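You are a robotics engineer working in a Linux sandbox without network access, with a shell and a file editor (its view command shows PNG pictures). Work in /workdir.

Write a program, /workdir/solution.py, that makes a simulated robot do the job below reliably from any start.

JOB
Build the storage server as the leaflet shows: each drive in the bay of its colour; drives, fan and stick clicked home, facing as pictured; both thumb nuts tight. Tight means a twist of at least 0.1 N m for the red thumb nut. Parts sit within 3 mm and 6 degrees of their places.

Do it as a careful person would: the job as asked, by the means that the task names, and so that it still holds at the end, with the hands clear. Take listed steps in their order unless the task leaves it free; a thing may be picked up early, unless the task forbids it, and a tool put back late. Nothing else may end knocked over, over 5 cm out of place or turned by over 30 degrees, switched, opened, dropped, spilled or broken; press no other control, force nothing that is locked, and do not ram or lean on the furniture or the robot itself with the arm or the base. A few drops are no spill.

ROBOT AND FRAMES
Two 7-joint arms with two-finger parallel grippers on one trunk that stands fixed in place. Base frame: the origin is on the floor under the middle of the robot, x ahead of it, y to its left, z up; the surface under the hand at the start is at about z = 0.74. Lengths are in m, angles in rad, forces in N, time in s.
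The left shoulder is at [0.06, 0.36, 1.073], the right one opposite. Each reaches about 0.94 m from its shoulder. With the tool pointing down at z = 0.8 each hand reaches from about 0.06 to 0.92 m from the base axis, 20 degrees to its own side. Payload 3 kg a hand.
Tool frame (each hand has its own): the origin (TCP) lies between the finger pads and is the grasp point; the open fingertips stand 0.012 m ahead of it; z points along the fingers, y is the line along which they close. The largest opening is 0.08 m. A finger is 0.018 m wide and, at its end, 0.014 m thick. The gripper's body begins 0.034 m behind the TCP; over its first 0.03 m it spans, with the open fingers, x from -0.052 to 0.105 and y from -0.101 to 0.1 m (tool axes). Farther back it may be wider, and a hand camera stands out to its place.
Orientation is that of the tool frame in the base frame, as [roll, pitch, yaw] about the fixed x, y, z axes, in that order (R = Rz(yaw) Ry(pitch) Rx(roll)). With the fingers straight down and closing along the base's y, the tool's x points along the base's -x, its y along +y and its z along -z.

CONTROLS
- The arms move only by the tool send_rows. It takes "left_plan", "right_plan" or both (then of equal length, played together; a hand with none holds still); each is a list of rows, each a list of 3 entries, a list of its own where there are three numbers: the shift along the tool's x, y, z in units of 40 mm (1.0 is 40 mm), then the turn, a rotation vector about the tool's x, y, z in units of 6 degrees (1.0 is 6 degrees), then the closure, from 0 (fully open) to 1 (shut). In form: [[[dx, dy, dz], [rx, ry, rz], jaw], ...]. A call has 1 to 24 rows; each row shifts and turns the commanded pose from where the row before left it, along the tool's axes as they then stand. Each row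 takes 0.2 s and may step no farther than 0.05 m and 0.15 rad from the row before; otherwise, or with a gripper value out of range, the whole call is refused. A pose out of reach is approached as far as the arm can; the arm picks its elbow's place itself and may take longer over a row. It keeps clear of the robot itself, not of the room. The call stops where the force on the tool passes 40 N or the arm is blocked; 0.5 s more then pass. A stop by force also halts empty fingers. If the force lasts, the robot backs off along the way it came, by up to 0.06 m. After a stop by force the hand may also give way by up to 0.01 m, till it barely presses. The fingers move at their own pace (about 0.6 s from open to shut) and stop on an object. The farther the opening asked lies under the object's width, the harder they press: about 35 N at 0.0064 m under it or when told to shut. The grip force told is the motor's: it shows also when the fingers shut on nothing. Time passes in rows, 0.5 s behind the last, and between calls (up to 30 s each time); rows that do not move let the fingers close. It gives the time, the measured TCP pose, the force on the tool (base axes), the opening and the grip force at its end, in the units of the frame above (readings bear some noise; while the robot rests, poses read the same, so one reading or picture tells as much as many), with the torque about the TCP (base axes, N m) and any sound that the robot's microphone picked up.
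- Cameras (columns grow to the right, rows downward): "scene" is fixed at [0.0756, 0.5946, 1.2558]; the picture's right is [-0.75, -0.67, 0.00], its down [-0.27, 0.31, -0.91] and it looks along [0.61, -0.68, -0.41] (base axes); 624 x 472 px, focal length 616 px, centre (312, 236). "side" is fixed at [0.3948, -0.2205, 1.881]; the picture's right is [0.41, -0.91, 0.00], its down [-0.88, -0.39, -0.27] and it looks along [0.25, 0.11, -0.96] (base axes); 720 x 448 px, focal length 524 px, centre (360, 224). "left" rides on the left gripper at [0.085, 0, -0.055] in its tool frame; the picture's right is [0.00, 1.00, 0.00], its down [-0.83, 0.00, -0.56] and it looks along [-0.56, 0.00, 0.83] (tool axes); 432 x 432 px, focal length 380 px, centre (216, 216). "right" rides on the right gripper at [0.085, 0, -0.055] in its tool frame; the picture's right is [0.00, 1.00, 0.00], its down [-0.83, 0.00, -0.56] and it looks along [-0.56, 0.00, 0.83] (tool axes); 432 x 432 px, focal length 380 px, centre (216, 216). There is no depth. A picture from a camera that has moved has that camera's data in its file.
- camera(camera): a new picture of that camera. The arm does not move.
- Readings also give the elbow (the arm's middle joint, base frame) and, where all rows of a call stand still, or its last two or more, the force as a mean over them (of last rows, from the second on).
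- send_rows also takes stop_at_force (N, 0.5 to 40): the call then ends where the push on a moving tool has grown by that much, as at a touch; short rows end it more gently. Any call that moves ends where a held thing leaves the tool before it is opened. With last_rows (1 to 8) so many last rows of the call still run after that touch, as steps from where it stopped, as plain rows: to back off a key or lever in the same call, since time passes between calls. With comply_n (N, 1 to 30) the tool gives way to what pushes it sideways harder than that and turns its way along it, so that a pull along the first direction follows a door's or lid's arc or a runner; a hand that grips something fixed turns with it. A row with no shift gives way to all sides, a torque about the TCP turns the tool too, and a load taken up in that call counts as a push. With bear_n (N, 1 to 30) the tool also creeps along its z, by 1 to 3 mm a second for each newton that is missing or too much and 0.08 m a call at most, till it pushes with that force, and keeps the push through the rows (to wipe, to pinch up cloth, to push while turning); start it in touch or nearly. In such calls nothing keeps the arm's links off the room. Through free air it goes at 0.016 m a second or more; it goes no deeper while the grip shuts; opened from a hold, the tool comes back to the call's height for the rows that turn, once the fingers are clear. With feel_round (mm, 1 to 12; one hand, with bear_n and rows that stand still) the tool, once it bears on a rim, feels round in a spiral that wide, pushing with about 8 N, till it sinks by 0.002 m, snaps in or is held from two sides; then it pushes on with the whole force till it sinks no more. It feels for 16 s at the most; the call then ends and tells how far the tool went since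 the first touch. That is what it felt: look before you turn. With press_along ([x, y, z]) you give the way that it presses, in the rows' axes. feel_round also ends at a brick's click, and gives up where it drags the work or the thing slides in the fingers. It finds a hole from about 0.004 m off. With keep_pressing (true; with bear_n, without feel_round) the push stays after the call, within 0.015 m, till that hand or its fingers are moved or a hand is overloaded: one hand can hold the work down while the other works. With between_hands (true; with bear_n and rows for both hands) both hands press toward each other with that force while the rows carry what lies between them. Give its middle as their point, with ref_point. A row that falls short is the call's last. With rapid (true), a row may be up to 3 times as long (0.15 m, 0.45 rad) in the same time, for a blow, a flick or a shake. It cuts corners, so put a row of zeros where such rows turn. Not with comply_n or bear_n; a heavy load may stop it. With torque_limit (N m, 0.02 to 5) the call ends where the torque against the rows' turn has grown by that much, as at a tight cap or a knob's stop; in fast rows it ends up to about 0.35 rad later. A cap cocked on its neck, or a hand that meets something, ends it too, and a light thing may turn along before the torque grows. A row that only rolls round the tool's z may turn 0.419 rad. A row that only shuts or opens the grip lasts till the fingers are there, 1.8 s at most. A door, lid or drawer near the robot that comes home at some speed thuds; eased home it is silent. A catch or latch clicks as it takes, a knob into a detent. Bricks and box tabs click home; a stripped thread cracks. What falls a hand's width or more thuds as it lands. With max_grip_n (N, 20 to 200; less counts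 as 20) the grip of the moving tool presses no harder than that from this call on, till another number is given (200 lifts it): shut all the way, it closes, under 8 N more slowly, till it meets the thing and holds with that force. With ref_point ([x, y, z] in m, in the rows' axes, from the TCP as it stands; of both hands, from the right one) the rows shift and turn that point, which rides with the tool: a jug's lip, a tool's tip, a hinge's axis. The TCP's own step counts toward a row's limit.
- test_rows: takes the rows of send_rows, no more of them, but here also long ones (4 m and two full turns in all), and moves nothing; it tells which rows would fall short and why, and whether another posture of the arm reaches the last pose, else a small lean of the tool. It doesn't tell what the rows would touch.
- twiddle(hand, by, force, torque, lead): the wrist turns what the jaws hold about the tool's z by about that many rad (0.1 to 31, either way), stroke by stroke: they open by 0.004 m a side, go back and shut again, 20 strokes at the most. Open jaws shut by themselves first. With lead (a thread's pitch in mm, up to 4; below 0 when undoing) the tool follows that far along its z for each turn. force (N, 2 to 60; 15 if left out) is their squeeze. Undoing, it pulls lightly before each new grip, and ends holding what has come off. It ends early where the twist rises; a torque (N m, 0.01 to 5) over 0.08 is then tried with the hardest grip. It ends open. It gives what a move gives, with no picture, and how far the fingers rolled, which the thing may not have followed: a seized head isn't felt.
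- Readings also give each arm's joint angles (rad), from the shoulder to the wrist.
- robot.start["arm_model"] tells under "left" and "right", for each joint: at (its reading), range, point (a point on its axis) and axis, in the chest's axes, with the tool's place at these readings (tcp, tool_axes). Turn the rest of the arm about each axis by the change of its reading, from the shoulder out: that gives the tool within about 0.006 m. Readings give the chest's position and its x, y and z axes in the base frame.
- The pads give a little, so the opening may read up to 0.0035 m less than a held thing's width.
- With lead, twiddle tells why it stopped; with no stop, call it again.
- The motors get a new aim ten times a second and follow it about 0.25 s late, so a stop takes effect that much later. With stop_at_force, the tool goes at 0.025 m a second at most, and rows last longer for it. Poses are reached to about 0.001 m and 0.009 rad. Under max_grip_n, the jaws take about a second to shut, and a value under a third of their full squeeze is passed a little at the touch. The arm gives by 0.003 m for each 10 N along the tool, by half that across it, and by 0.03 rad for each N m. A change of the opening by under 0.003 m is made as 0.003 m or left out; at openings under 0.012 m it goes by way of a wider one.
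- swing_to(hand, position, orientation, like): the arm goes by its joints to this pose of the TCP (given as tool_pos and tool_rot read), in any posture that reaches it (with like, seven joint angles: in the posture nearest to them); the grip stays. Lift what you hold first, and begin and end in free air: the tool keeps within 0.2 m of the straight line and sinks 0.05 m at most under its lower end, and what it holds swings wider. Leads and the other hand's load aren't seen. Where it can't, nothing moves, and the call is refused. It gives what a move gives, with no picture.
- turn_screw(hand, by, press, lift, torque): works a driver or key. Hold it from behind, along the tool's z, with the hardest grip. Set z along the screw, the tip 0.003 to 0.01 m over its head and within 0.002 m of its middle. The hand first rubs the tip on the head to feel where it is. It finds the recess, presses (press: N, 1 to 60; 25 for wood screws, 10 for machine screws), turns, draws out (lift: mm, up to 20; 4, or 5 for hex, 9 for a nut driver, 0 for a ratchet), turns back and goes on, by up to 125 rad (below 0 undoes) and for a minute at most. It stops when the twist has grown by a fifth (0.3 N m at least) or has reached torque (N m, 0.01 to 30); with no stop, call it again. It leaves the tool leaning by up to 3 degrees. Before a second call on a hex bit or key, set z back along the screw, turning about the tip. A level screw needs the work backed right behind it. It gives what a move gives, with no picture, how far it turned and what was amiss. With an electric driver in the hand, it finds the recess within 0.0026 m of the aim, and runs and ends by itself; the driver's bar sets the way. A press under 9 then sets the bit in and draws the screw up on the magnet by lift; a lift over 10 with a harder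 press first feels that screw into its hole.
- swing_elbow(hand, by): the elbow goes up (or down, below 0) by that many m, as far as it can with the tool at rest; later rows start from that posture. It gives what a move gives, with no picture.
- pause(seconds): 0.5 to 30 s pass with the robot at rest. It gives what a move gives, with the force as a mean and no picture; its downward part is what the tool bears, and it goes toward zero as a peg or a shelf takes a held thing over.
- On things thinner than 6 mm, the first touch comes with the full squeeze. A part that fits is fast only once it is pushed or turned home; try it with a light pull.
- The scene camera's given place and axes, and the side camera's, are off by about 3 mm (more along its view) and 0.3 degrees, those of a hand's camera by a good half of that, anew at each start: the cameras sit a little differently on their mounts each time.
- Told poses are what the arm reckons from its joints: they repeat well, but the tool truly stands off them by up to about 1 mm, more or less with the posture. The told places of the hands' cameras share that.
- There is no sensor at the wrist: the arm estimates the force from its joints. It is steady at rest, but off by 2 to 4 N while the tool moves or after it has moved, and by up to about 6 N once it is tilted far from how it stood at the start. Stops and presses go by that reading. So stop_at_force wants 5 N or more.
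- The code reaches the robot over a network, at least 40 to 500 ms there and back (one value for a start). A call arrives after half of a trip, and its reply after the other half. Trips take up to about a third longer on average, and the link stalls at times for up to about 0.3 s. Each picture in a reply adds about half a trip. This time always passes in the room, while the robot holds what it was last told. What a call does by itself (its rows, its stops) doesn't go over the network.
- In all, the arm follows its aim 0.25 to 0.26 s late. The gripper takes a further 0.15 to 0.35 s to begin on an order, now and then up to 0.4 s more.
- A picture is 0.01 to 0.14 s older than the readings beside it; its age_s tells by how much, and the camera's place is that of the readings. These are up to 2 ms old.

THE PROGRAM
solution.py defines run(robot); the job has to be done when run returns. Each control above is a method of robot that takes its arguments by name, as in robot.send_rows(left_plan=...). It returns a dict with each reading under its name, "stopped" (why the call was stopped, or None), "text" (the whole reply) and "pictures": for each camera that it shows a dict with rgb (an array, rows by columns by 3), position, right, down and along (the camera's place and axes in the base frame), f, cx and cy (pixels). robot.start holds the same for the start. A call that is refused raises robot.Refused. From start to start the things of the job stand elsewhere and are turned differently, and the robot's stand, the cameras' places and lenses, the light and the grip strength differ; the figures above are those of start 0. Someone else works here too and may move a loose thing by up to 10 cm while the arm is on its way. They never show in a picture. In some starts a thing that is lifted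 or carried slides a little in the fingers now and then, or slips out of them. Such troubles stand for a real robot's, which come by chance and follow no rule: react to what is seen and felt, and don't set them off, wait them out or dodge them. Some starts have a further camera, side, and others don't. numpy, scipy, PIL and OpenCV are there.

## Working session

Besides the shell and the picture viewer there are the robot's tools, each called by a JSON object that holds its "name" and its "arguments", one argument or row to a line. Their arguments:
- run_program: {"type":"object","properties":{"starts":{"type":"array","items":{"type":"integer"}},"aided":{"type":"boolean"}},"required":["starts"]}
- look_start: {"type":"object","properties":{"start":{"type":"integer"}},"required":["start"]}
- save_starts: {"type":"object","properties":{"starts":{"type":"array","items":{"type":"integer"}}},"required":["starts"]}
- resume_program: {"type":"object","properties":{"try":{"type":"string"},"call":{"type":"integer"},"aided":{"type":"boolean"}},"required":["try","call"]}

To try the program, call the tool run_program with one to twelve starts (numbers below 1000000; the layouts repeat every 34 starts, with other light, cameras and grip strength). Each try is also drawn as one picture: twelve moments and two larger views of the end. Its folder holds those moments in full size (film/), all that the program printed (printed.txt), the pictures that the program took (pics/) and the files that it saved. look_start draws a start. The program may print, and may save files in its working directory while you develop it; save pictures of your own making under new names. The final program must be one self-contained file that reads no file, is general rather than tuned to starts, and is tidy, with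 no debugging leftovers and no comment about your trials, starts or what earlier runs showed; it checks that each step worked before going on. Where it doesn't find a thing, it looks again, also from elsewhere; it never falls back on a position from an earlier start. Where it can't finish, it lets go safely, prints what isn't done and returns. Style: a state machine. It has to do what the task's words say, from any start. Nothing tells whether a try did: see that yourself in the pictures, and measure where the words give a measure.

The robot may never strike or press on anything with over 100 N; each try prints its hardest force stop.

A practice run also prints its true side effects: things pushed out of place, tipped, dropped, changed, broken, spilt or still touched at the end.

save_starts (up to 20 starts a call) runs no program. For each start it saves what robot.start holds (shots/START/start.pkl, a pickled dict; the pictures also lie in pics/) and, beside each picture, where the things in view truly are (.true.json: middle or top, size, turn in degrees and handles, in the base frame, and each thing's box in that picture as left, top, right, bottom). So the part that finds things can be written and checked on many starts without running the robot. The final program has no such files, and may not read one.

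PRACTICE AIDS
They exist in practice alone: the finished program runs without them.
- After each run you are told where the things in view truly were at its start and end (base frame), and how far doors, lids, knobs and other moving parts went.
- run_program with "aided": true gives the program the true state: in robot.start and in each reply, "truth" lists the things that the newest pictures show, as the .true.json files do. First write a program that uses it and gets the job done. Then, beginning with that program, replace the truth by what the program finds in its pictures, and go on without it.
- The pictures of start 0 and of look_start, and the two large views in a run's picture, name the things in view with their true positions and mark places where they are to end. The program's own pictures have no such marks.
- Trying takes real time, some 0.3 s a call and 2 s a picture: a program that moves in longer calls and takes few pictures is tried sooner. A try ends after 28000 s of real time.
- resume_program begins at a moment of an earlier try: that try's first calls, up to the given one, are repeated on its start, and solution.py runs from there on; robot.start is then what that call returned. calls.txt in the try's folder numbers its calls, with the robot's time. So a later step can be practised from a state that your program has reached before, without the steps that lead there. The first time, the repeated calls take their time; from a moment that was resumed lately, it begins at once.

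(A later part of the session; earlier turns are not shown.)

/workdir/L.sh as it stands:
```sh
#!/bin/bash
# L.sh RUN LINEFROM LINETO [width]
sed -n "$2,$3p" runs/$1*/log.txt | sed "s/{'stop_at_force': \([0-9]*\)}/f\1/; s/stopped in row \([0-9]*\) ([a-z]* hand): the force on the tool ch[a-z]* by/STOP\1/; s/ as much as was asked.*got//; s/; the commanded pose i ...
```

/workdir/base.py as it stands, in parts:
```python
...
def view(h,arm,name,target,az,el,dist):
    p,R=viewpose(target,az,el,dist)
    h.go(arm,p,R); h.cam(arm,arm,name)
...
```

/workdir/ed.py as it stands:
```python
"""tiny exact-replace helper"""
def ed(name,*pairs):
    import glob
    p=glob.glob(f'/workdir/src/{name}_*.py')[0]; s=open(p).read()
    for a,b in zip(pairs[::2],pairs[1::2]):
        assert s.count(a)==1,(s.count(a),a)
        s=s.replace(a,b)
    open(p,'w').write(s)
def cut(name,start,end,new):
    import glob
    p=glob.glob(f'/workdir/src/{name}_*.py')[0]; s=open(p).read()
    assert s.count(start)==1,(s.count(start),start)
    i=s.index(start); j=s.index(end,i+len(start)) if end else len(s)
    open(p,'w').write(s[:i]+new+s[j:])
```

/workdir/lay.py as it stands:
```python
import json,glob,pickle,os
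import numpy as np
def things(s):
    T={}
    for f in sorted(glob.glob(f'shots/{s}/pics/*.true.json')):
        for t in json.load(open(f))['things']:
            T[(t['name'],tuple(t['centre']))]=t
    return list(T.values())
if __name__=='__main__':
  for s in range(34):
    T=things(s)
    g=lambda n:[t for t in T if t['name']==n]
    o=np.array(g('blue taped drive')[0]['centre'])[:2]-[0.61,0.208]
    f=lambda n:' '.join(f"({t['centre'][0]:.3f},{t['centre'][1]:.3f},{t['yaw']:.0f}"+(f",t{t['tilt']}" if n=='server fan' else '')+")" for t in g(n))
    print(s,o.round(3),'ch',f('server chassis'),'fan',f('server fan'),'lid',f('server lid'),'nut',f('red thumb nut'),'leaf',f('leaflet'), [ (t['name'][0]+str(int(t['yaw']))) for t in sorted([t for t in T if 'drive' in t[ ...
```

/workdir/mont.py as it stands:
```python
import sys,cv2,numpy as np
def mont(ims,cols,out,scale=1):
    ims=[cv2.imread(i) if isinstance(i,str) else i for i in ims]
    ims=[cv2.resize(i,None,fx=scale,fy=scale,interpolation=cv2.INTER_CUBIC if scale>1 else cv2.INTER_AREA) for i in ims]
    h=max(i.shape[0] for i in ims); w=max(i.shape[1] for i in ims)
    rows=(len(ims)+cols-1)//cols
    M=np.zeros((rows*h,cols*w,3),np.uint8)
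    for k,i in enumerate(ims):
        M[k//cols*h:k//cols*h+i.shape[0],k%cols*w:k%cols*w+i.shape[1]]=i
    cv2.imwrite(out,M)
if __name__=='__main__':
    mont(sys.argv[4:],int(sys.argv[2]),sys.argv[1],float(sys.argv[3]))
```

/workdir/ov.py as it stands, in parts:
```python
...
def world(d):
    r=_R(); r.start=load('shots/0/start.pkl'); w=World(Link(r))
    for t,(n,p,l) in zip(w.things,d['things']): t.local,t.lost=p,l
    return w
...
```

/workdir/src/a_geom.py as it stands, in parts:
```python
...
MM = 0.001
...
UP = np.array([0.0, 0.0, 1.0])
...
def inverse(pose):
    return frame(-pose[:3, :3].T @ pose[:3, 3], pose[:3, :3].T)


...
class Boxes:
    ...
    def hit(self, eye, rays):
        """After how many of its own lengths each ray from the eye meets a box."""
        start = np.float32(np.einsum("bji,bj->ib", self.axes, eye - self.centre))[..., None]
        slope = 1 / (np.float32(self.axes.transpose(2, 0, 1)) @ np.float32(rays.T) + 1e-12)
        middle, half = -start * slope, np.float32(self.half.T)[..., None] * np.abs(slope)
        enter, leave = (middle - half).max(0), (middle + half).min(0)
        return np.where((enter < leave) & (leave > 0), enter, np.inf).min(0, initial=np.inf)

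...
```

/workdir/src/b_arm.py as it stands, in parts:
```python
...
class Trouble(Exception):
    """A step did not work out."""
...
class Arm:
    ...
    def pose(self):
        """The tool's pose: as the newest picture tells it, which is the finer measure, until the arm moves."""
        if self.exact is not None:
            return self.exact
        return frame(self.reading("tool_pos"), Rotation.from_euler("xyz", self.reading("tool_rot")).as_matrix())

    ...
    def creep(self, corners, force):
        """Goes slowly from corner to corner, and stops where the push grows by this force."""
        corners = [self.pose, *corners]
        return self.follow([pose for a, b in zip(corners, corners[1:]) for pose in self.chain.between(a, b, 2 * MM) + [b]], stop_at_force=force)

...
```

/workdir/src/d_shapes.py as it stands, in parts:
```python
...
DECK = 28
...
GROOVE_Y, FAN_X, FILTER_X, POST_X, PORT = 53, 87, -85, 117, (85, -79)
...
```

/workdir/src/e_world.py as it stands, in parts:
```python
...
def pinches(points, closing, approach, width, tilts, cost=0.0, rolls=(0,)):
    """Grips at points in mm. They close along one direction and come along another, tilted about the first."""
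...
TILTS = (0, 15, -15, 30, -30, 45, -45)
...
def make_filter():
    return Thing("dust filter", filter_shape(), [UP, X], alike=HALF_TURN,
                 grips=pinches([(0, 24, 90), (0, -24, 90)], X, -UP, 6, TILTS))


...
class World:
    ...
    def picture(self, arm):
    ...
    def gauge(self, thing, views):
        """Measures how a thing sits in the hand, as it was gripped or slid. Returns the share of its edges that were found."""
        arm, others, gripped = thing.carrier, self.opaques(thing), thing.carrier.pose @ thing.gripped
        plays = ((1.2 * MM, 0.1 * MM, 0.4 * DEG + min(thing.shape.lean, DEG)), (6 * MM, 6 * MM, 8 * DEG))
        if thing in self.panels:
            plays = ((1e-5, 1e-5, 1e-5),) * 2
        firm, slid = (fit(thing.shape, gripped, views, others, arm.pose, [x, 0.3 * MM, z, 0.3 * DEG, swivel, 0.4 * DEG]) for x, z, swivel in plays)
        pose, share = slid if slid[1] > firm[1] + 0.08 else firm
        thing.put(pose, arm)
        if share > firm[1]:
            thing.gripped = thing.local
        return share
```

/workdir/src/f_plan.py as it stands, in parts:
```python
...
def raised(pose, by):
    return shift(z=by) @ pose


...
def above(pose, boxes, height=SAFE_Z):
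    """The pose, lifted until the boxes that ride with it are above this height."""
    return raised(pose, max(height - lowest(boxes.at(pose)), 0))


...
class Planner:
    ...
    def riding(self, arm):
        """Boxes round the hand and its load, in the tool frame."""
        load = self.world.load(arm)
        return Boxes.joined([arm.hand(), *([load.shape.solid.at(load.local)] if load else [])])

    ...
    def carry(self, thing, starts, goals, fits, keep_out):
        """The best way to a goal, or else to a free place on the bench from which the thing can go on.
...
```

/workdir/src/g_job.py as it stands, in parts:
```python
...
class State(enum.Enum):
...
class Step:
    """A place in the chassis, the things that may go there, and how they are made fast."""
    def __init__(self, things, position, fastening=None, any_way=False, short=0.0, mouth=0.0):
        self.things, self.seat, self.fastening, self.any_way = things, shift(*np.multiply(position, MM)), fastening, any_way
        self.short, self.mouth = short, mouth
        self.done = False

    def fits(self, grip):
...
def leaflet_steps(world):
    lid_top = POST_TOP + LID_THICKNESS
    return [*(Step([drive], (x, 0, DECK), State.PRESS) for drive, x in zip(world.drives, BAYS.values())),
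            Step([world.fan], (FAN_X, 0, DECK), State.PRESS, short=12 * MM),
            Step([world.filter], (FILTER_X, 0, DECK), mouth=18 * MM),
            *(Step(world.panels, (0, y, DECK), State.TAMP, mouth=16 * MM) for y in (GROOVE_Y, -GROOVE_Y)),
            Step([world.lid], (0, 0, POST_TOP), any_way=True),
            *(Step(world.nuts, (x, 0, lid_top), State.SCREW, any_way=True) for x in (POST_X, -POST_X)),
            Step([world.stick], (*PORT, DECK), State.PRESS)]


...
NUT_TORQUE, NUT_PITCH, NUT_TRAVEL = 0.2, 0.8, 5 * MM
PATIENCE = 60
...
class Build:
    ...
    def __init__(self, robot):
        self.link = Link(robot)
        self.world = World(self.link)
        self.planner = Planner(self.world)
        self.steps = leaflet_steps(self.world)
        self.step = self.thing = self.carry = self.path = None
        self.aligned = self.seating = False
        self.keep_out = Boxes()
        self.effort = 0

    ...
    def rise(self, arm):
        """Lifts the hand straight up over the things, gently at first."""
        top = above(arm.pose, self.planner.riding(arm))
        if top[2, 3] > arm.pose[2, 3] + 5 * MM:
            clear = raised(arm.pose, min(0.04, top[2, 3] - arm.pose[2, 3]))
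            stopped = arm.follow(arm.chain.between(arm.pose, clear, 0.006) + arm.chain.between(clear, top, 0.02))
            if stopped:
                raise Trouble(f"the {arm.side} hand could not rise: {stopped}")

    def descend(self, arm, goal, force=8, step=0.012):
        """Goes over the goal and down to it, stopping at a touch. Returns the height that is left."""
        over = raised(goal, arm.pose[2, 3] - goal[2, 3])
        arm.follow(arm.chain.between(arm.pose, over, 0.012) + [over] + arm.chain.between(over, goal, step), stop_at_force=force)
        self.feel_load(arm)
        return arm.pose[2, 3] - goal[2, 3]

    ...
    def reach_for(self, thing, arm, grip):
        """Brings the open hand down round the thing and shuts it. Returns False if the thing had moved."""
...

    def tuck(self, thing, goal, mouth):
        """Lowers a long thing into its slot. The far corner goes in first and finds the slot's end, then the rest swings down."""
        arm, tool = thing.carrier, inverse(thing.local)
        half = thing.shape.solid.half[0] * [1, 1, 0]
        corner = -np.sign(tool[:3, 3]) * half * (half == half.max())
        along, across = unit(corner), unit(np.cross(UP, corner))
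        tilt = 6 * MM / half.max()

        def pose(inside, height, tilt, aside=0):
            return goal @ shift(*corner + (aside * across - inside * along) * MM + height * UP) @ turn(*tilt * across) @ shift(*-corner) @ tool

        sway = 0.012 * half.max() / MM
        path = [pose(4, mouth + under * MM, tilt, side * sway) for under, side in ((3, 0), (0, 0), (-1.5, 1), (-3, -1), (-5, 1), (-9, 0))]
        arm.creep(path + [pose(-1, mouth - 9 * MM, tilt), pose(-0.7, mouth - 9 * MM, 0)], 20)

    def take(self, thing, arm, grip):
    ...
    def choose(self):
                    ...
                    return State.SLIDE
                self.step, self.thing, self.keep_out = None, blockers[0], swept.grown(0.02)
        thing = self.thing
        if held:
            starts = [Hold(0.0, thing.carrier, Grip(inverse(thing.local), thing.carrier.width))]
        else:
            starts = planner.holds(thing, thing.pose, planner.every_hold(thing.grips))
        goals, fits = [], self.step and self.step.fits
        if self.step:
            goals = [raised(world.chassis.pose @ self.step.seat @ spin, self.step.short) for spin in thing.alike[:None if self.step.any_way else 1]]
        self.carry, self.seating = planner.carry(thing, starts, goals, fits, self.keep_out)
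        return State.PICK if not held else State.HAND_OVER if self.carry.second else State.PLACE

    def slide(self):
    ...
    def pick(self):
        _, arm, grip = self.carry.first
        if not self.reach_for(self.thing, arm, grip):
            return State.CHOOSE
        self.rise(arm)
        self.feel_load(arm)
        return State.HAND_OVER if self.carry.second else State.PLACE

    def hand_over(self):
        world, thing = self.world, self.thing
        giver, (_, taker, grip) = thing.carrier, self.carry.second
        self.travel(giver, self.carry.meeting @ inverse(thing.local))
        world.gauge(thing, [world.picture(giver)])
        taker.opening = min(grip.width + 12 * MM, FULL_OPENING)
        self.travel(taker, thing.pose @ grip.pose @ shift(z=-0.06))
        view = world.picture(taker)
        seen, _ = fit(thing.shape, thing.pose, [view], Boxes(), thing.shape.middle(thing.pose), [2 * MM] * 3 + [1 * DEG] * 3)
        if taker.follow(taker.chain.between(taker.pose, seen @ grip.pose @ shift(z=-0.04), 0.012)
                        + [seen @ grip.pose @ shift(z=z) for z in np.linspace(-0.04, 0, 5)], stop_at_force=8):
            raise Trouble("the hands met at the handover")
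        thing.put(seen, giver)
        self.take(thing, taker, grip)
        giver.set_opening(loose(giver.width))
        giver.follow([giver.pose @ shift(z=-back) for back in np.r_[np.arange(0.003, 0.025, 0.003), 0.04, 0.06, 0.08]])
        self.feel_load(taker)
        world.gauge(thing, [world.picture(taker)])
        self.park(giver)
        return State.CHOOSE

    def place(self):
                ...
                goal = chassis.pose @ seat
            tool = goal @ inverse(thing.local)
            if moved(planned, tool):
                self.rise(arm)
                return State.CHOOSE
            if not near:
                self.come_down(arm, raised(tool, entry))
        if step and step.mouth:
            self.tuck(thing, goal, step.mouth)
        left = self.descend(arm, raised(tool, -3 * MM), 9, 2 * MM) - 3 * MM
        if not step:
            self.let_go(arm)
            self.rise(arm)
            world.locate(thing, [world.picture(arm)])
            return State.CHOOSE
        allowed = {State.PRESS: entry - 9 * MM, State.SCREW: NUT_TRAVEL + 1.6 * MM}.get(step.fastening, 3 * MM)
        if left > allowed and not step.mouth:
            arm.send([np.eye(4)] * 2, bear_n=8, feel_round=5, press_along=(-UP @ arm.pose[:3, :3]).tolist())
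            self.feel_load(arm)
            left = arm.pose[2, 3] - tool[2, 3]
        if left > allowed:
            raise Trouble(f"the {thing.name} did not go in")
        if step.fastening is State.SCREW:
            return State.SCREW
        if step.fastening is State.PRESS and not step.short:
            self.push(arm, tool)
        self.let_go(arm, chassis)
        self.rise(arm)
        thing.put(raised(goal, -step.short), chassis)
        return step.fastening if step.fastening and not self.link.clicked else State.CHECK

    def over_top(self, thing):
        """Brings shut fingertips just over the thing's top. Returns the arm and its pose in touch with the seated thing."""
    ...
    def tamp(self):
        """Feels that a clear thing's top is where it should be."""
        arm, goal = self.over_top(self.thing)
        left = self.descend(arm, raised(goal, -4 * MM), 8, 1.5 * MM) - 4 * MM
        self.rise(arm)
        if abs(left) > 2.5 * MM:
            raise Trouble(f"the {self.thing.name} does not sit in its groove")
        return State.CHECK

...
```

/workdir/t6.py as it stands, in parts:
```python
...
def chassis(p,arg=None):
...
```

```bash
cd /workdir && grep -n "PLACE dust\|PLACE side\|TROUBLE" runs/030_start46/log.txt | head -20; grep -n "PLACE dust\|TROUBLE" runs/030_start58/log.txt | head; cat tplan.py tp.sh; cat dev.py
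```

```text
96:TROUBLE the left hand could not rise: stopped in row 10 (left hand): the held thing left the tool; the commanded pose is now the measured one
328:PLACE dust filter
359:PLACE side panel
371:TROUBLE the side panel did not go in
376:PLACE side panel
388:TROUBLE the side panel did not go in
393:PLACE side panel
405:TROUBLE the side panel did not go in
410:PLACE side panel
422:TROUBLE the side panel did not go in
427:PLACE side panel
439:TROUBLE the side panel did not go in
444:PLACE side panel
456:TROUBLE the side panel did not go in
461:PLACE side panel
473:TROUBLE the side panel did not go in
478:PLACE side panel
490:TROUBLE the side panel did not go in
494:TROUBLE no way to move the side panel
497:TROUBLE no way to move the side panel
240:TROUBLE the left hand could not rise: stopped in row 6 (left hand): the held thing left the tool; the commanded pose is now the measured one
273:PLACE dust filter
286:TROUBLE the dust filter did not go in
291:PLACE dust filter
303:TROUBLE the dust filter did not go in
308:PLACE dust filter
320:TROUBLE the dust filter did not go in
325:PLACE dust filter
338:TROUBLE the dust filter did not go in
343:PLACE dust filter
"""offline planner test on true layouts"""
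from dev import *
import lay
class R:
    class Refused(Exception): pass
def setup(s):
    r=R(); r.start=load(f'shots/{s}/start.pkl'); b=Build(r); w=b.world; T=lay.things(s)
    g=lambda n:[t for t in T if t['name']==n]
    o=np.array(g('blue taped drive')[0]['centre'])[:2]-[0.61,0.208]
    F=turn(z=FACING); at=lambda x,y,z=0:shift(x+o[0],y+o[1],BENCH_Z+z)@F
    w.bench.put(at(0.511,-0.1)); w.rack.put(at(0.61,0.1845)); w.panel_rack.put(at(0.61,-0.37))
    for p,y in zip(w.panels,PANEL_SLOTS): p.put(w.panel_rack.pose@shift(0,y*MM,PLATE))
    def fromtruth(th,t,rest): th.put(shift(*t['centre'][:2])@turn(z=t['yaw']*DEG)@rest)
    fromtruth(w.chassis,g('server chassis')[0],w.chassis.rests[0]); fromtruth(w.lid,g('server lid')[0],w.lid.rests[0])
    for d,c in zip(w.drives,BAYS): fromtruth(d,g(c+' taped drive')[0],d.rests[0])
    fromtruth(w.filter,g('dust filter')[0],w.filter.rests[0]); fromtruth(w.stick,g('purple boot stick')[0],w.stick.rests[0])
    for n,t in zip(w.nuts,g('red thumb nut')): fromtruth(n,t,n.rests[0])
    t=g('server fan')[0]; fromtruth(w.fan,t,w.fan.rests[int(t['tilt']<45)]); w.fan.put(raised(w.fan.pose,t['centre'][2]-w.fan.shape.middle(w.fan.pose)[2,3]+0.0005))
    x=max([0.845+o[0]]+[th.solid.corners()[...,0].max()+0.02 for th in (w.chassis,w.fan,*w.nuts) if -0.3<th.pose[1,3]-o[1]<0.2])
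    w.leaflet.put(shift(x,-0.04+o[1],BENCH_Z)@F)
    return b
def desc(h,pose):
    t=pose@h.grip.pose
    return f"{h.arm.side[0]}{np.arccos(-t[2,2])/DEG:.0f}{'v' if t[2,0]<-0.1 else ''}"
if __name__=='__main__':
  for s in map(int,sys.argv[1:]):
    b=setup(s); w=b.world; out=f'{s}: '; t0=time.time()
    try:
      for k in range(30):
        st=b.choose()
        if st is State.FINISH: break
        if st is State.SLIDE:
            h,poses=b.planner.slide_hold(b.path); out+=f'slide {desc(h,poses[0])} {len(poses)}/{len(b.path)} |'; w.chassis.put(poses[-1]); continue
        c=b.carry; th=b.thing
        if th.carrier is None: out+=f"{th.name.split()[0][:4]} {desc(c.first,th.pose)}"
        if c.second:
            out+=f">{c.second.arm.side[0]}"; th.carrier,th.local=c.second.arm,inverse(c.second.grip.pose); c.second.arm.width=c.second.grip.width; continue
        if th.carrier: out+=f" {desc(c.first,c.goal)}"
        out+=('' if b.seating else f" R({c.goal[0,3]:.2f},{c.goal[1,3]:.2f})")+'|'
        th.put(raised(c.goal,-b.step.short if b.seating else 0),w.chassis if b.seating else None)
        if b.seating: b.step.done=True
    except Trouble as e: out+=f' TROUBLE {e}'
    print(out,f'{time.time()-t0:.0f}s',flush=True)
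export OMP_NUM_THREADS=1 OPENBLAS_NUM_THREADS=1
python tplan.py $(seq 0 2 33) > tmp/p0.txt 2>&1 & python tplan.py $(seq 1 2 33) > tmp/p1.txt 2>&1; wait; cat tmp/p0.txt tmp/p1.txt | sort -n | sed 's/|blue/|b/;s/|gree/|g/;s/|yell/|y/;s/|red/|r/;s/thum/nut/g;s/TROUBLE/!!/'
"""offline helpers"""
import glob,pickle,sys,time,json
_src=''.join(open(f).read() for f in sorted(glob.glob('/workdir/src/[a-y]_*.py')))
exec(compile(_src,'all','exec'))
np.set_printoptions(precision=2,suppress=True,linewidth=180)
def load(f): return pickle.load(open(f,'rb'))
def toolof(p):
    return frame(p['position'],np.transpose([p['right'],p['down'],p['along']]))@inverse(CAMERA)
def mkview(p,offset=(0,0,0),gap=0.08):
    T=toolof(p)
    v=View(p,T@shift(*offset)@CAMERA,finger_boxes(gap).grown(0.002).at(T)); v.rgb=p['rgb']; v.tool=T
    return v
def overlay(v,items,scale=2,gamma=0.7,others=None):
    im=cv2.resize(np.ascontiguousarray(v.rgb[:,:,::-1]),None,fx=scale,fy=scale,interpolation=cv2.INTER_CUBIC)
    im=(255*(im/255.)**gamma).astype(np.uint8)
    allb=Boxes.joined([s.opaque.at(p) for s,p in items]+([others] if others is not None else []))
    for shape,pose in items:
        e=shape.edges
        P=place(pose,e[:,:3]);T=e[:,3:6]@pose[:3,:3].T;N=e[:,6:9]@pose[:3,:3].T
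        te=unit(v.eye-P);N=np.where(e[:,10:]>0,te,N);P=P+e[:,10:]*unit(np.cross(T,te))
        sh=v.shows(P,N,allb)
        a=v.project(P[sh])[0];b=unit(v.project(P[sh]+MM*T[sh])[0]-a)
        for p,t in zip(a,b):
            q=(p+0.5)*scale-0.5
            cv2.line(im,tuple(np.rint((q-2*t)*16).astype(int)),tuple(np.rint((q+2*t)*16).astype(int)),(255,0,255),1,cv2.LINE_AA,4)
    return im
from mont import mont
def crop(rgb,x0,y0,x1,y1,s=5,gamma=0.6):
    im=cv2.resize(np.ascontiguousarray(rgb[y0:y1,x0:x1,::-1]),None,fx=s,fy=s,interpolation=cv2.INTER_CUBIC); return (255*(im/255.)**gamma).astype(np.uint8)
import re
_m=re.search(r'def edge_evidence.*?\n    return .*?\n',_src,re.S).group(0)
exec(re.sub(r'\n    return .*\n','\n    return locals()\n',_m).replace('def edge_evidence','def evidence_locals'))
def silh(shape,pose,view):
    e=shape.edges; P=place(pose,e[:,:3]); T=e[:,3:6]@pose[:3,:3].T
    return P+e[:,10:]*unit(np.cross(T,unit(view.eye-P)))
def bundle(make,par,free,obs,poses,sig,iters=12,psig=3.0,verbose=True,start=3.0):
    """obs: list of (view,key,arg,others); object pose = poses[key] (about own frame, sig[key]) ; shape=make(par,arg).
    key may be a tuple of keys -> product of poses"""
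    par=dict(par); par0=dict(par); keys=list(poses); d={k:np.zeros(6) for k in keys}; n=len(free)+6*len(keys)
    def P(ks,dd):
        T=np.eye(4)
        for k in ks: T=T@poses[k]@twist(dd[k]*sig[k])
        return T
    for it in range(iters):
        s2=max(1.0,start*0.7**it)**2*1.2
        H=np.zeros((n,n)); b=np.zeros(n); tot=0;cnt=0;rms=[]
        cache={}
        for v,ks,arg,others in obs:
            if arg not in cache: cache[arg]=[make(par,arg)]+[make({**par,f:par[f]+0.01},arg) for f in free]
            sh=cache[arg]; T=P(ks,d)
            L=evidence_locals(sh[0],T,v,others,T,np.zeros(6))
            shown=L['shown']; out=L['outward']
            if not shown.any(): continue
            pl=np.take_along_axis(L['places'],L['best'],1); w=np.take_along_axis(L['weights'],L['best'],1)
            pull=w*np.exp(-pl**2/s2); pull*=pull/(pull.sum(1,keepdims=True)+1e-9)
            W=pull.sum(1); r=(pull*pl).sum(1)/(W+1e-9)
            J=np.zeros((len(W),n)); base=L['pixels']
            for i,s in enumerate(sh[1:]):
                if len(s.edges)==len(sh[0].edges): J[:,i]=((v.project(silh(s,T,v)[shown])[0]-base)*out).sum(1)/0.01
            for k in ks:
                for j in range(6):
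                    dd=dict(d); dd[k]=d[k]+0.01*np.eye(6)[j]
                    J[:,len(free)+6*keys.index(k)+j]=((v.project(silh(sh[0],P(ks,dd),v)[shown])[0]-base)*out).sum(1)/0.01
            H+=(J.T*W)@J; b+=J.T@(W*r); tot+=W.sum(); cnt+=len(W); rms.append((W*r*r).sum())
        pr=np.r_[np.full(len(free),1/psig**2),np.ones(6*len(keys))]
        x=np.r_[[par[f]-par0[f] for f in free],np.concatenate([d[k] for k in keys])]
        H+=np.diag(pr); st=np.linalg.solve(H,b-pr*x)
        for i,f in enumerate(free): par[f]+=st[i]
        for i,k in enumerate(keys): d[k]=d[k]+st[len(free)+6*i:][:6]
    sd=np.sqrt(np.diag(np.linalg.inv(H)))
    if verbose:
        print('share %.3f rms %.2f'%(tot/cnt,np.sqrt(sum(rms)/tot)))
        print('  '.join(f'{f}={par[f]:.2f}±{sd[i]:.2f}' for i,f in enumerate(free)))
    return par,{k:poses[k]@twist(d[k]*sig[k]) for k in keys},{k:d[k]*sig[k] for k in keys}
def calib(ps):
    vs=[]
    for p in ps:
        q=dict(p); q['position']=CAMERA[:3,3]
        for j,n in enumerate(('right','down','along')): q[n]=CAMERA[:3,j]
        vs.append(View(q,CAMERA,Boxes()))
    T,sh=fit(finger_shape(ps[0].get('gap',0.08)),np.eye(4),vs,Boxes(),CAMERA,[1.5*MM,1.5*MM,3*MM,0.01*DEG,0.01*DEG,0.01*DEG])
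    return -T[:3,3],sh
```

```bash
cd /workdir && ./L.sh 030_start46 359 392 200; echo; ./L.sh 030_start58 273 305 200; echo; ./L.sh 030_start58 343 400 200
```

```text
PLACE side panel
 #212 t562 r 10 p[675.6 -99. 271.9] F[0.9 0. 1.9] gap3.1/38 
 gauge side panel 0.8 (673.1,-26.5,175.3 h-87.6 l0.0) d[-0. 0.6 -0. ][0. -0. -0.3]
 refine chassis 0.52 (620.3,-31.3,0.3 h-87.5 l0.2) d[1.5 0.8 -0.4][0.1 0. -0.2]
 #214 t569 r 13 f8 p[676.4 -101.2 145.7] F[0.9 0.1 0.1] gap3.1/38 
 gauge side panel 0.85 (673.1,-29.6,49.6 h-87.5 l0.0) d[-0. 0.1 0. ][0.2 0. 0.1]
 refine chassis 0.57 (619.5,-30.7,0.3 h-87.5 l0.2) d[-0.6 -0.8 0. ][0.1 0.1 0. ]
 #216 t575 r 24 f20 p[675.1 -97.8 143. ] F[2.3 -0.6 0.5] gap3.1/38 
 #217 t578 r 15 f20 p[676.2 -97.6 139. ] F[1.2 3. 11.3] gap3.1/38 
 #218 t580 r 11 f9 p[676.1 -99.5 139.4] F[1.5 0.2 1.5] gap3.1/38 STOP6
TROUBLE the side panel did not go in
RECOVER side panel
 #219 t584 r 12 p[676.8 -99.8 270.5] F[0.9 -0.3 0. ] gap3.1/38 
CHOOSE 
 plan side panel seat right cost0.00 tool(676.8,-99.8,270.5 h-86.9 l0.0) goal(672.3,-28.3,28.5 h-87.5 l0.2) 
PLACE side panel
 #220 t585 r 2 p[674.7 -100.2 271.1] F[0.9 -0.7 0. ] gap3.1/38 
 gauge side panel 0.76 (671.4,-28.5,175.2 h-87.3 l0.0) d[0. -0.3 -0. ][-0.3 -0. -0. ]
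 refine chassis 0.5 (619.7,-31.0,0.1 h-87.4 l0.3) d[0.3 0.3 -0.2][0. -0.1 0. ]
 #222 t591 r 13 f8 p[674.6 -100.1 147. ] F[1.6 0. -0.3] gap3.1/38 
 gauge side panel 0.8 (671.7,-28.1,51.2 h-87.5 l0.0) d[0. 0.7 0. ][0.3 0. -0.2]
 refine chassis 0.54 (619.3,-30.4,0.4 h-87.5 l0.3) d[-0.6 -0.4 0.4][0. 0.1 -0. ]
 #224 t597 r 24 f20 p[676.1 -97.7 142.5] F[2.1 0.3 -0.2] gap3.1/38 
 #225 t601 r 15 f20 p[676.2 -98. 138.8] F[0.1 1.3 12.2] gap3.1/38 
 #226 t602 r 11 f9 p[675.8 -98.7 139.1] F[1. 0.2 1.3] gap3.1/38 STOP6
TROUBLE the side panel did not go in
RECOVER side panel
 #227 t606 r 12 p[676. -99.5 269.9] F[1.9 0.5 0.1] gap3.1/38 
CHOOSE 
 plan side panel seat right cost0.00 tool(676.0,-99.5,269.9 h-87.2 l0.0) goal(672.1,-28.0,28.7 h-87.5 l0.3) 

PLACE dust filter
 #163 t474 l 9 p[592.4 55.7 264.2] F[-0.9 -0.4 1.2] gap5.4/31 
 gauge dust filter 0.93 (616.9,54.1,174.9 h-89.7 l0.2) d[1.5 1.9 0.3][0.8 -1. 0. ]
 refine chassis 0.53 (615.5,-29.2,0.5 h-89.9 l0.1) d[-0.2 0.1 0.3][-0. -0. -0.1]
 #165 t481 l 13 f8 p[592.7 55.6 141.7] F[-0.5 -0.3 1.1] gap5.4/31 
 gauge dust filter 0.92 (616.5,55.7,52.5 h-89.7 l0.0) d[0.1 -0.1 0.1][-0. -0.1 0. ]
 refine chassis 0.61 (615.1,-29.2,0.5 h-89.9 l0.0) d[0. -0.3 0. ][0.1 0.1 -0. ]
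 #167 t487 l 24 f20 p[602.8 55.3 148. ] F[-2.1 -1.7 1. ] gap5.4/30 
 #168 t493 l 24 f20 p[602.9 55.5 133.9] F[-2.8 -1.3 3.5] gap5.4/32 
 #169 t497 l 17 f20 p[593.4 55.7 129.3] F[-0.4 -1.7 6. ] gap5.4/31 
 #170 t500 l 10 f9 p[591.8 55.3 126.1] F[-0.7 -0.6 1.5] gap5.4/31 STOP7
TROUBLE the dust filter did not go in
RECOVER dust filter
 #171 t503 l 12 p[592.4 55.2 265.6] F[-0.3 0.1 1.5] gap5.4/31 
CHOOSE 
 plan dust filter seat left cost0.00 tool(592.4,55.2,265.6 h179.9 l0.4) goal(615.0,55.8,28.5 h-89.9 l0.0) 
PLACE dust filter
 #172 t504 l 1 p[590.9 55.1 265.7] F[-0.2 -0.6 0.1] gap5.4/31 
 gauge dust filter 0.92 (613.5,54.8,175.5 h-89.9 l0.0) d[0. -0.8 -0.3][-0.5 -0.1 0.1]
 refine chassis 0.55 (615.4,-29.2,0.4 h-89.8 l0.0) d[-0. 0.3 -0.1][0. -0. 0.1]
 #174 t511 l 13 f8 p[590.7 56.5 142. ] F[0.4 0.1 1.3] gap5.4/31 
 gauge dust filter 0.76 (608.5,57.0,50.9 h-89.4 l2.4) d[-0.1 -4.9 -0.9][-2.4 0. 0.1]
 refine chassis 0.61 (615.1,-29.3,0.3 h-89.9 l0.1) d[0. -0.3 -0.1][0.1 0. -0.1]
 #176 t517 l 24 f20 p[603.2 55.2 142.3] F[-1.2 -1.4 4. ] gap5.4/32 
 #177 t520 l 24 f20 p[605. 54.7 142.9] F[0.4 -1.3 4.7] gap5.6/31 STOP13
 #178 t524 l 19 f9 p[592.8 55.2 134.3] F[-0.6 -0.2 0.9] gap5.4/31 STOP12
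TROUBLE the dust filter did not go in
RECOVER dust filter
 #179 t527 l 12 p[593. 55.3 265. ] F[-0.6 -0.4 1. ] gap5.4/31 

PLACE dust filter
 #197 t587 l 1 p[591.4 56. 264.2] F[0.5 -0.4 2.1] gap5.3/31 
 gauge dust filter 0.91 (613.7,56.5,174.3 h-89.4 l0.0) d[-0.2 -0.8 -0.3][-0.5 0.1 0.1]
 refine chassis 0.54 (614.8,-29.1,0.2 h-89.5 l0.1) d[-0.1 -0.3 -0.3][0. -0. 0.3]
 #199 t594 l 13 f8 p[591.4 55.8 142.4] F[1.7 -0.2 2.8] gap5.3/31 
 gauge dust filter 0.86 (614.3,56.0,52.8 h-89.5 l0.0) d[-0. -0.1 0.1][0. 0. -0.]
 refine chassis 0.57 (614.5,-29.2,0.4 h-89.6 l0.1) d[0.1 -0.3 0.3][0. 0. -0.1]
 #201 t600 l 24 f20 p[599.8 56.2 146. ] F[-0.3 -1.3 1.6] gap5.3/31 
 #202 t605 l 24 f20 p[601.8 56.7 133.3] F[1.6 -1.4 4.4] gap5.3/31 
 #203 t610 l 16 f20 p[592.2 56.2 129.2] F[2. -1.1 6.2] gap5.3/31 
 #204 t612 l 9 f9 p[590.4 55.5 119.6] F[-0.6 -0.1 4.2] gap5.3/31 STOP9
 #205 t614 l 2 p[589.4 55.5 119. ] F[0.5 -0.1 2. ] gap13.3/0 
 #206 t617 l 9 p[589.7 55.3 187.9] F[0.4 0.6 0.2] gap13.3/0 
CHECK dust filter
CHOOSE 
 plan side panel seat right cost0.09 tool(633.8,-392.0,100.2 h-89.9 l0.1) goal(667.5,-28.8,28.5 h-89.6 l0.1) 
PICK side panel
 #207 t621 l 17 p[449. 499.4 379.9] F[1.7 -0.7 0.9] gap13.3/0 
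 #208 t625 r 15 p[633.8 -392.3 186.9] F[-0.5 0. 0.5] gap23.1/0 
 refine panel rack 0.58 (609.8,-317.0,0.3 h-90.1 l0.1) d[-2.9 0.4 -0.1][-0.1 -0. -0.1]
 locate side panel True (634.2,-317.0,4.3 h-90.1 l0.1) d[-2.9 0.4 -0. ][-0.1 0. -0.1]
 #210 t629 r 6 f10 p[633.4 -389.6 139.9] F[0.2 0.1 0. ] gap23.1/0 
 refine panel rack 0.61 (609.8,-316.2,0.3 h-90.1 l0.2) d[-0.8 -0. -0. ][-0.2 -0. -0.1]
 locate side panel True (634.2,-316.3,4.3 h-90.1 l0.2) d[-0.7 -0. -0.1][-0.2 -0. -0.1]
 #212 t632 r 6 f10 p[634.5 -388.1 99.8] F[0.4 -0.5 1.2] gap23.1/0 
 #213 t634 r 2 p[634.9 -388. 99.9] F[1.6 0. 1.4] gap3.1/31 
 #214 t637 r 14 p[634.9 -388.2 271. ] F[1.6 -0.5 -1.4] gap3.1/31 
PLACE side panel
 #215 t640 r 11 p[667.9 -100.6 271.5] F[-0.3 -0.2 -0.3] gap3.1/31 
 gauge side panel 0.65 (667.8,-27.9,176.2 h-89.2 l0.0) d[-0. -0.6 -0. ][0.1 -0. 0.5]
 refine chassis 0.46 (616.2,-29.2,1.2 h-89.9 l0.1) d[0.1 1.7 0.7][0. 0.1 -0.2]
 #217 t647 r 13 f8 p[669.4 -101.4 147.3] F[0.1 -0.1 0. ] gap3.1/31 
 gauge side panel 0.68 (670.0,-30.1,51.4 h-90.5 l0.0) d[0. 0.9 -0. ][-0.1 -0. -0.8]
 refine chassis 0.51 (615.0,-28.9,0.6 h-89.7 l0.2) d[-0.3 -1.1 -0.6][0. 0.1 0.1]
 #219 t654 r 24 f20 p[667.9 -98.8 142.8] F[1.4 -0.3 0.4] gap3.1/31 
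 #220 t658 r 16 f20 p[668.7 -99. 131.2] F[1.3 2.9 1.1] gap3.1/31 
 #221 t660 r 7 f9 p[668.6 -100.1 124.7] F[-0.5 3.2 6.6] gap3.1/32 
 #222 t662 r 2 p[668.5 -100.2 124.6] F[0.5 -0.1 0.9] gap12.9/0 
 #223 t664 r 9 p[667.5 -101.2 183.2] F[0.7 -0.7 -0.9] gap12.9/0 
TAMP side panel
 #224 t666 r 4 p[667.7 -29.2 187. ] F[1.9 -0.5 -1.2] gap0.0/24 
 #225 t669 r 6 f8 p[668.3 -28.9 148.7] F[1. 0.5 1.7] gap0.0/24 
 #226 t672 r 9 f8 p[668.1 -29.5 142. ] F[0.4 -1.7 5.2] gap0.0/24 
 #227 t674 r 8 p[667.3 -29.1 184.5] F[1.3 1.4 -0.5] gap0.0/24 
CHECK side panel
CHOOSE 
 plan side panel seat right cost0.11 tool(584.9,-392.1,100.2 h-89.9 l0.2) goal(562.0,-29.3,28.5 h-89.7 l0.2) 
PICK side panel
 #228 t678 r 14 p[587.6 -393.1 185.7] F[-0.4 0.6 -0.8] gap23.0/0 
 refine panel rack 0.69 (610.7,-318.5,0.2 h-90.0 l0.2) d[2.3 0.9 -0.1][-0. -0.1 0.1]
 locate side panel True (586.3,-318.5,4.2 h-90.0 l0.2) d[-1.3 1.3 -0.2][-0.3 -0.2 -0. ]
```

```bash
cd /workdir && python - <<'E'
from ed import *
ed('g','''        self.short, self.mouth = short, mouth
        self.done = False
''','''        self.short, self.mouth = short, mouth
        self.done, self.misses = False, 0
''',
'''Step([world.filter], (FILTER_X, 0, DECK), mouth=18 * MM),''','''Step([world.filter], (FILTER_X, 0, DECK), State.TAMP, mouth=18 * MM),''',
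'''    def tuck(self, thing, goal, mouth):
        """Lowers a long thing into its slot. The far corner goes in first and finds the slot's end, then the rest swings down."""
        arm, tool = thing.carrier, inverse(thing.local)
''','''    def tuck(self, thing, goal, step):
        """Lowers a long thing into its slot. The far corner goes in first and finds the slot's end, then the rest swings down."""
        arm, tool, mouth = thing.carrier, inverse(thing.local), step.mouth
''',
'''        sway = 0.012 * half.max() / MM
        path = [pose(4, mouth + under * MM, tilt, side * sway) for under, side in ((3, 0), (0, 0), (-1.5, 1), (-3, -1), (-5, 1), (-9, 0))]
        arm.creep(path + [pose(-1, mouth - 9 * MM, tilt), pose(-0.7, mouth - 9 * MM, 0)], 20)
''','''        slack = 1.5 * (step.misses % 3)
        sway, beyond = 0.012 * half.max() / MM + slack / 3, 0.03 * half.max() / MM + slack
        path = [pose(4 + slack, mouth + under * MM, tilt, side * sway) for under, side in ((3, 0), (0, 0), (-1.5, 1), (-3, -1), (-5, 1), (-9, 0))]
        arm.creep(path + [pose(-beyond, mouth - 9 * MM, tilt), pose(-beyond, mouth - 10 * MM, 0)], 20)
''',
'''            self.tuck(thing, goal, step.mouth)
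''','''            self.tuck(thing, goal, step)
''',
'''        allowed = {State.PRESS: entry - 9 * MM, State.SCREW: NUT_TRAVEL + 1.6 * MM}.get(step.fastening, 3 * MM)
''','''        allowed = {State.PRESS: entry - 9 * MM, State.TAMP: step.mouth - 6 * MM, State.SCREW: NUT_TRAVEL + 1.6 * MM}.get(step.fastening, 3 * MM)
''',
'''        if left > allowed:
            raise Trouble(f"the {thing.name} did not go in")
''','''        if left > allowed:
            step.misses += 1
            raise Trouble(f"the {thing.name} did not go in")
''',
'''        return step.fastening if step.fastening and not self.link.clicked else State.CHECK
''','''        return step.fastening if step.fastening and not self.link.clicked else State.CHECK
''',
'''        """Feels that a clear thing's top is where it should be."""
        arm, goal = self.over_top(self.thing)
        left = self.descend(arm, raised(goal, -4 * MM), 8, 1.5 * MM) - 4 * MM
''','''        """Presses lightly on the thing's top and feels that it is where it should be."""
        arm, goal = self.over_top(self.thing)
        left = self.descend(arm, raised(goal, -6 * MM), 14, 1.5 * MM) - 6 * MM
''',
'''does not sit in its groove''','''does not sit in its place''',
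'''        if self.step:
            goals = [raised(world.chassis.pose @ self.step.seat @ spin, self.step.short) for spin in thing.alike[:None if self.step.any_way else 1]]
''','''        if self.step:
            goals = [raised(world.chassis.pose @ self.step.seat @ spin, self.step.short) for spin in thing.alike[:None if self.step.any_way else 1]]
        elif self.effort > PATIENCE:
            goals = [self.origin]
''',
'''self.step = self.thing = self.carry = self.path = None''','''self.step = self.thing = self.carry = self.path = self.origin = self.arm = None''',
'''        _, arm, grip = self.carry.first
        if not self.reach_for(self.thing, arm, grip):
            return State.CHOOSE
''','''        _, arm, grip = self.carry.first
        if not self.reach_for(self.thing, arm, grip):
            return State.CHOOSE
        self.origin = self.thing.pose
''',
'''        top = above(arm.pose, self.planner.riding(arm))
        if top''','''        self.arm, top = arm, above(arm.pose, self.planner.riding(arm))
        if top''',
'''        world, thing = self.world, self.thing
        self.step.done, self.effort = True, 0
''','''        world, thing = self.world, self.thing
        world.picture(self.arm)
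        self.step.done, self.effort = True, 0
''')
ed('e','''                 grips=pinches([(0, 24, 90), (0, -24, 90)], X, -UP, 6, TILTS))''',
'''                 grips=pinches([(0, 24, 90), (0, -24, 90)], X, -UP, 6, TILTS),
                 presses=pinches([(0, 0, 108)], X, -UP, 0, [0]) + pinches([(0, 0, 108)], Y, -UP, 0, [0]))''')
E
grep -h "gauge boot" runs/0[23]*/log.txt | cut -c1-140 | tail -20; grep -h "gauge" runs/030*/log.txt | awk '{n=$2; for(i=3;i<=5;i++) if ($i ~ /^[01]\.[0-9]+$/) {s[n]=s[n]" "$i}} END{for(k in s) print k, s[k]}'; cat tmp/p0.txt tmp/p1.txt | sort -n | grep TROUBLE | cut -c1-250
```

```text
      gauge boot stick 0.69  (585.7,-165.4,173.3 h-90.6 l0.0) d[ 0.  -1.2 -2. ][-0.3 -0.  -0.1] 0.1s
      gauge boot stick 0.0  (590.6,-165.4,43.8 h-90.0 l0.0) d[-0.   1.2  2. ][0.3 0.  0.1] 0.0s
      gauge boot stick 0.6  (579.9,-209.9,174.3 h-94.9 l0.0) d[-0.1 -0.3 -0.2][-0.5  0.1 -0.1] 0.1s
      gauge boot stick 0.46  (572.8,-208.8,46.8 h-94.7 l10.3) d[ 0.1 -5.1  2.7][-10.5  -0.1   0.2] 0.0s
      gauge boot stick 0.64  (533.5,-114.5,175.6 h-89.8 l0.0) d[ 0.1 -0.  -0. ][-0.8 -0.2  0. ] 0.1s
      gauge boot stick 0.0  (535.8,-114.9,43.2 h-89.9 l0.0) d[-0.1  0.   0. ][ 0.8  0.2 -0. ] 0.0s
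side  0.83 0.91 0.83 0.9 0.77 0.93 0.89 0.93 0.8 0.85 0.76 0.8 0.71 0.8 0.68 0.79 0.75 0.77 0.73 0.75 0.73 0.77 0.71 0.75 0.65 0.68 0.6 0.72
fan  0.78 0.84 0.88 0.7 0.74 0.79 0.73 0.76 0.74 0.74 0.76 0.72 0.68 0.73 0.6 0.87 0.87 0.67 0.76 0.67 0.83 0.81 0.56 0.81
lid  0.6 0.61 0.66 0.67 0.59 0.59
red  0.51 0.57 0.52 0.51 0.47 0.66 0.51 0.56
yellow  0.58 0.62 0.6 0.62 0.5 0.72 0.58 0.68
thumb  0.56 0.62 0.47 0.48 0.49 0.54 0.54 0.58 0.58 0.64 0.46 0.48 0.6 0.62 0.56 0.58
dust  0.8 0.75 0.75 0.82 0.91 0.92 0.93 0.92 0.92 0.76 0.94 0.88 0.93 0.93 0.91 0.86
boot  0.6 0.46 0.64 0.0
green  0.63 0.68 0.63 0.61 0.54 0.68 0.58 0.65
blue  0.57 0.56 0.65 0.56 0.55 0.6 0.67 0.61
3: thum l0 R(0.63,0.36)|slide r0 12/12 |blue l0|gree l0|yell l0|red l0| TROUBLE no way to take the fan 2s
5: thum l0 R(0.70,0.31)|slide r0 15/15 |blue l30|gree r15|yell l0|red l0|fan l15v>r>l l0 R(0.63,0.30)|fan l15|dust l0|side r0|side r0|lid r30| TROUBLE no way to take the thumb nut 6s
15: fan r0>l TROUBLE no way to move the fan 2s
21: thum l0 R(0.68,0.36)|slide r0 15/15 |blue l0|gree l0|yell l0|red l0| TROUBLE no way to take the fan 2s
25: fan r0>l l0 R(0.69,0.35)|thum l0 R(0.60,0.36)|thum r0 R(0.64,-0.56)| TROUBLE the chassis is out of reach 4s
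```

```bash
cd /workdir && grep -n "misses\|origin\|self.arm\b" src/g_job.py | head -20; cat lay.py | head -30
```

```text
15:        self.done, self.misses = False, 0
57:        self.step = self.thing = self.carry = self.path = self.origin = self.arm = None
90:        self.arm, top = arm, above(arm.pose, self.planner.riding(arm))
161:        slack = 1.5 * (step.misses % 3)
237:            goals = [self.origin]
259:        self.origin = self.thing.pose
322:            step.misses += 1
380:        world.picture(self.arm)
import json,glob,pickle,os
import numpy as np
def things(s):
    T={}
    for f in sorted(glob.glob(f'shots/{s}/pics/*.true.json')):
        for t in json.load(open(f))['things']:
            T[(t['name'],tuple(t['centre']))]=t
    return list(T.values())
if __name__=='__main__':
  for s in range(34):
    T=things(s)
    g=lambda n:[t for t in T if t['name']==n]
    o=np.array(g('blue taped drive')[0]['centre'])[:2]-[0.61,0.208]
    f=lambda n:' '.join(f"({t['centre'][0]:.3f},{t['centre'][1]:.3f},{t['yaw']:.0f}"+(f",t{t['tilt']}" if n=='server fan' else '')+")" for t in g(n))
    print(s,o.round(3),'ch',f('server chassis'),'fan',f('server fan'),'lid',f('server lid'),'nut',f('red thumb nut'),'leaf',f('leaflet'), [ (t['name'][0]+str(int(t['yaw']))) for t in sorted([t for t in T if 'drive' in t['name']],key=lambda t:t['centre'][1])])
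```

```bash
cd /workdir && python - <<'E'
from ed import *
ed('e','''        plays = ((1.2 * MM, 0.1 * MM,''','''        if all(others.hit(view.eye, thing.pose[None, :3, 3] - view.eye)[0] < 1 for view in views):
            return 0.0
        plays = ((1.2 * MM, 0.1 * MM,''','slid[1] > firm[1] + 0.08','slid[1] > firm[1] + 0.1')
E
python lay.py | cut -c1-210 | sed -n '4p;6p;16p;22p;26p'; python - <<'E'
import sys; sys.path.insert(0,'/workdir')
import os; os.chdir('/workdir')
import glob
print(sorted(glob.glob('shots/3/pics/*')))
E
```

```text
3 [0. 0.] ch (0.683,-0.069,-92) fan (0.843,0.198,-90,t90) lid (0.786,-0.403,-108) nut (0.836,-0.014,153) (0.548,0.043,9) leaf  ['g-90', 'r-90', 'b-90', 'y-90']
5 [ 0.05 -0.05] ch (0.754,-0.110,-90) fan (0.860,0.242,27,t92) lid (0.914,-0.437,178) nut (0.620,-0.025,-156) (0.897,-0.120,-46) leaf  ['g-90', 'r-90', 'b-90', 'y-90']
15 [ 0.   -0.05] ch (0.737,-0.162,-174) fan (0.577,-0.016,173,t90) lid (0.790,-0.422,-103) nut (0.683,-0.008,12) (0.670,-0.370,-161) leaf  ['g-90', 'r-90', 'b-90', 'y-90']
21 [0.05 0.  ] ch (0.755,-0.063,-100) fan (0.888,0.224,-128,t90) lid (0.822,-0.377,-85) nut (0.604,-0.067,53) (0.892,-0.118,-8) leaf  ['g-90', 'r-90', 'b-90', 'y-90']
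25 [0.05 0.  ] ch (0.827,-0.084,-85) fan (0.648,-0.060,-135,t90) lid (0.861,-0.382,-98) nut (0.655,0.023,-16) (0.647,-0.200,-100) leaf  ['g-90', 'r-90', 'b-90', 'y-90']
['shots/3/pics/000_left.json', 'shots/3/pics/000_left.png', 'shots/3/pics/000_left.true.json', 'shots/3/pics/000_right.json', 'shots/3/pics/000_right.png', 'shots/3/pics/000_right.true.json', 'shots/3/pics/000_scene.json', 'shots/3/pics/000_scene.png', 'shots/3/pics/000_scene.true.json', 'shots/3/pics/000_side.json', 'shots/3/pics/000_side.png', 'shots/3/pics/000_side.true.json']
```

```bash
cd /workdir && python - <<'E'
import cv2,numpy as np,os
ims=[]
for s in (3,21,15,25):
    f=f'shots/{s}/pics/000_side.png'
    if not os.path.exists(f): f=f'shots/{s}/pics/000_scene.png'
    im=cv2.imread(f); im=cv2.resize(im,(720,448)); cv2.putText(im,str(s),(10,30),0,1,(0,0,255),2); ims.append(im)
cv2.imwrite('tmp/a.png',np.vstack([np.hstack(ims[:2]),np.hstack(ims[2:])]))
E
```

```text
(no output)
```

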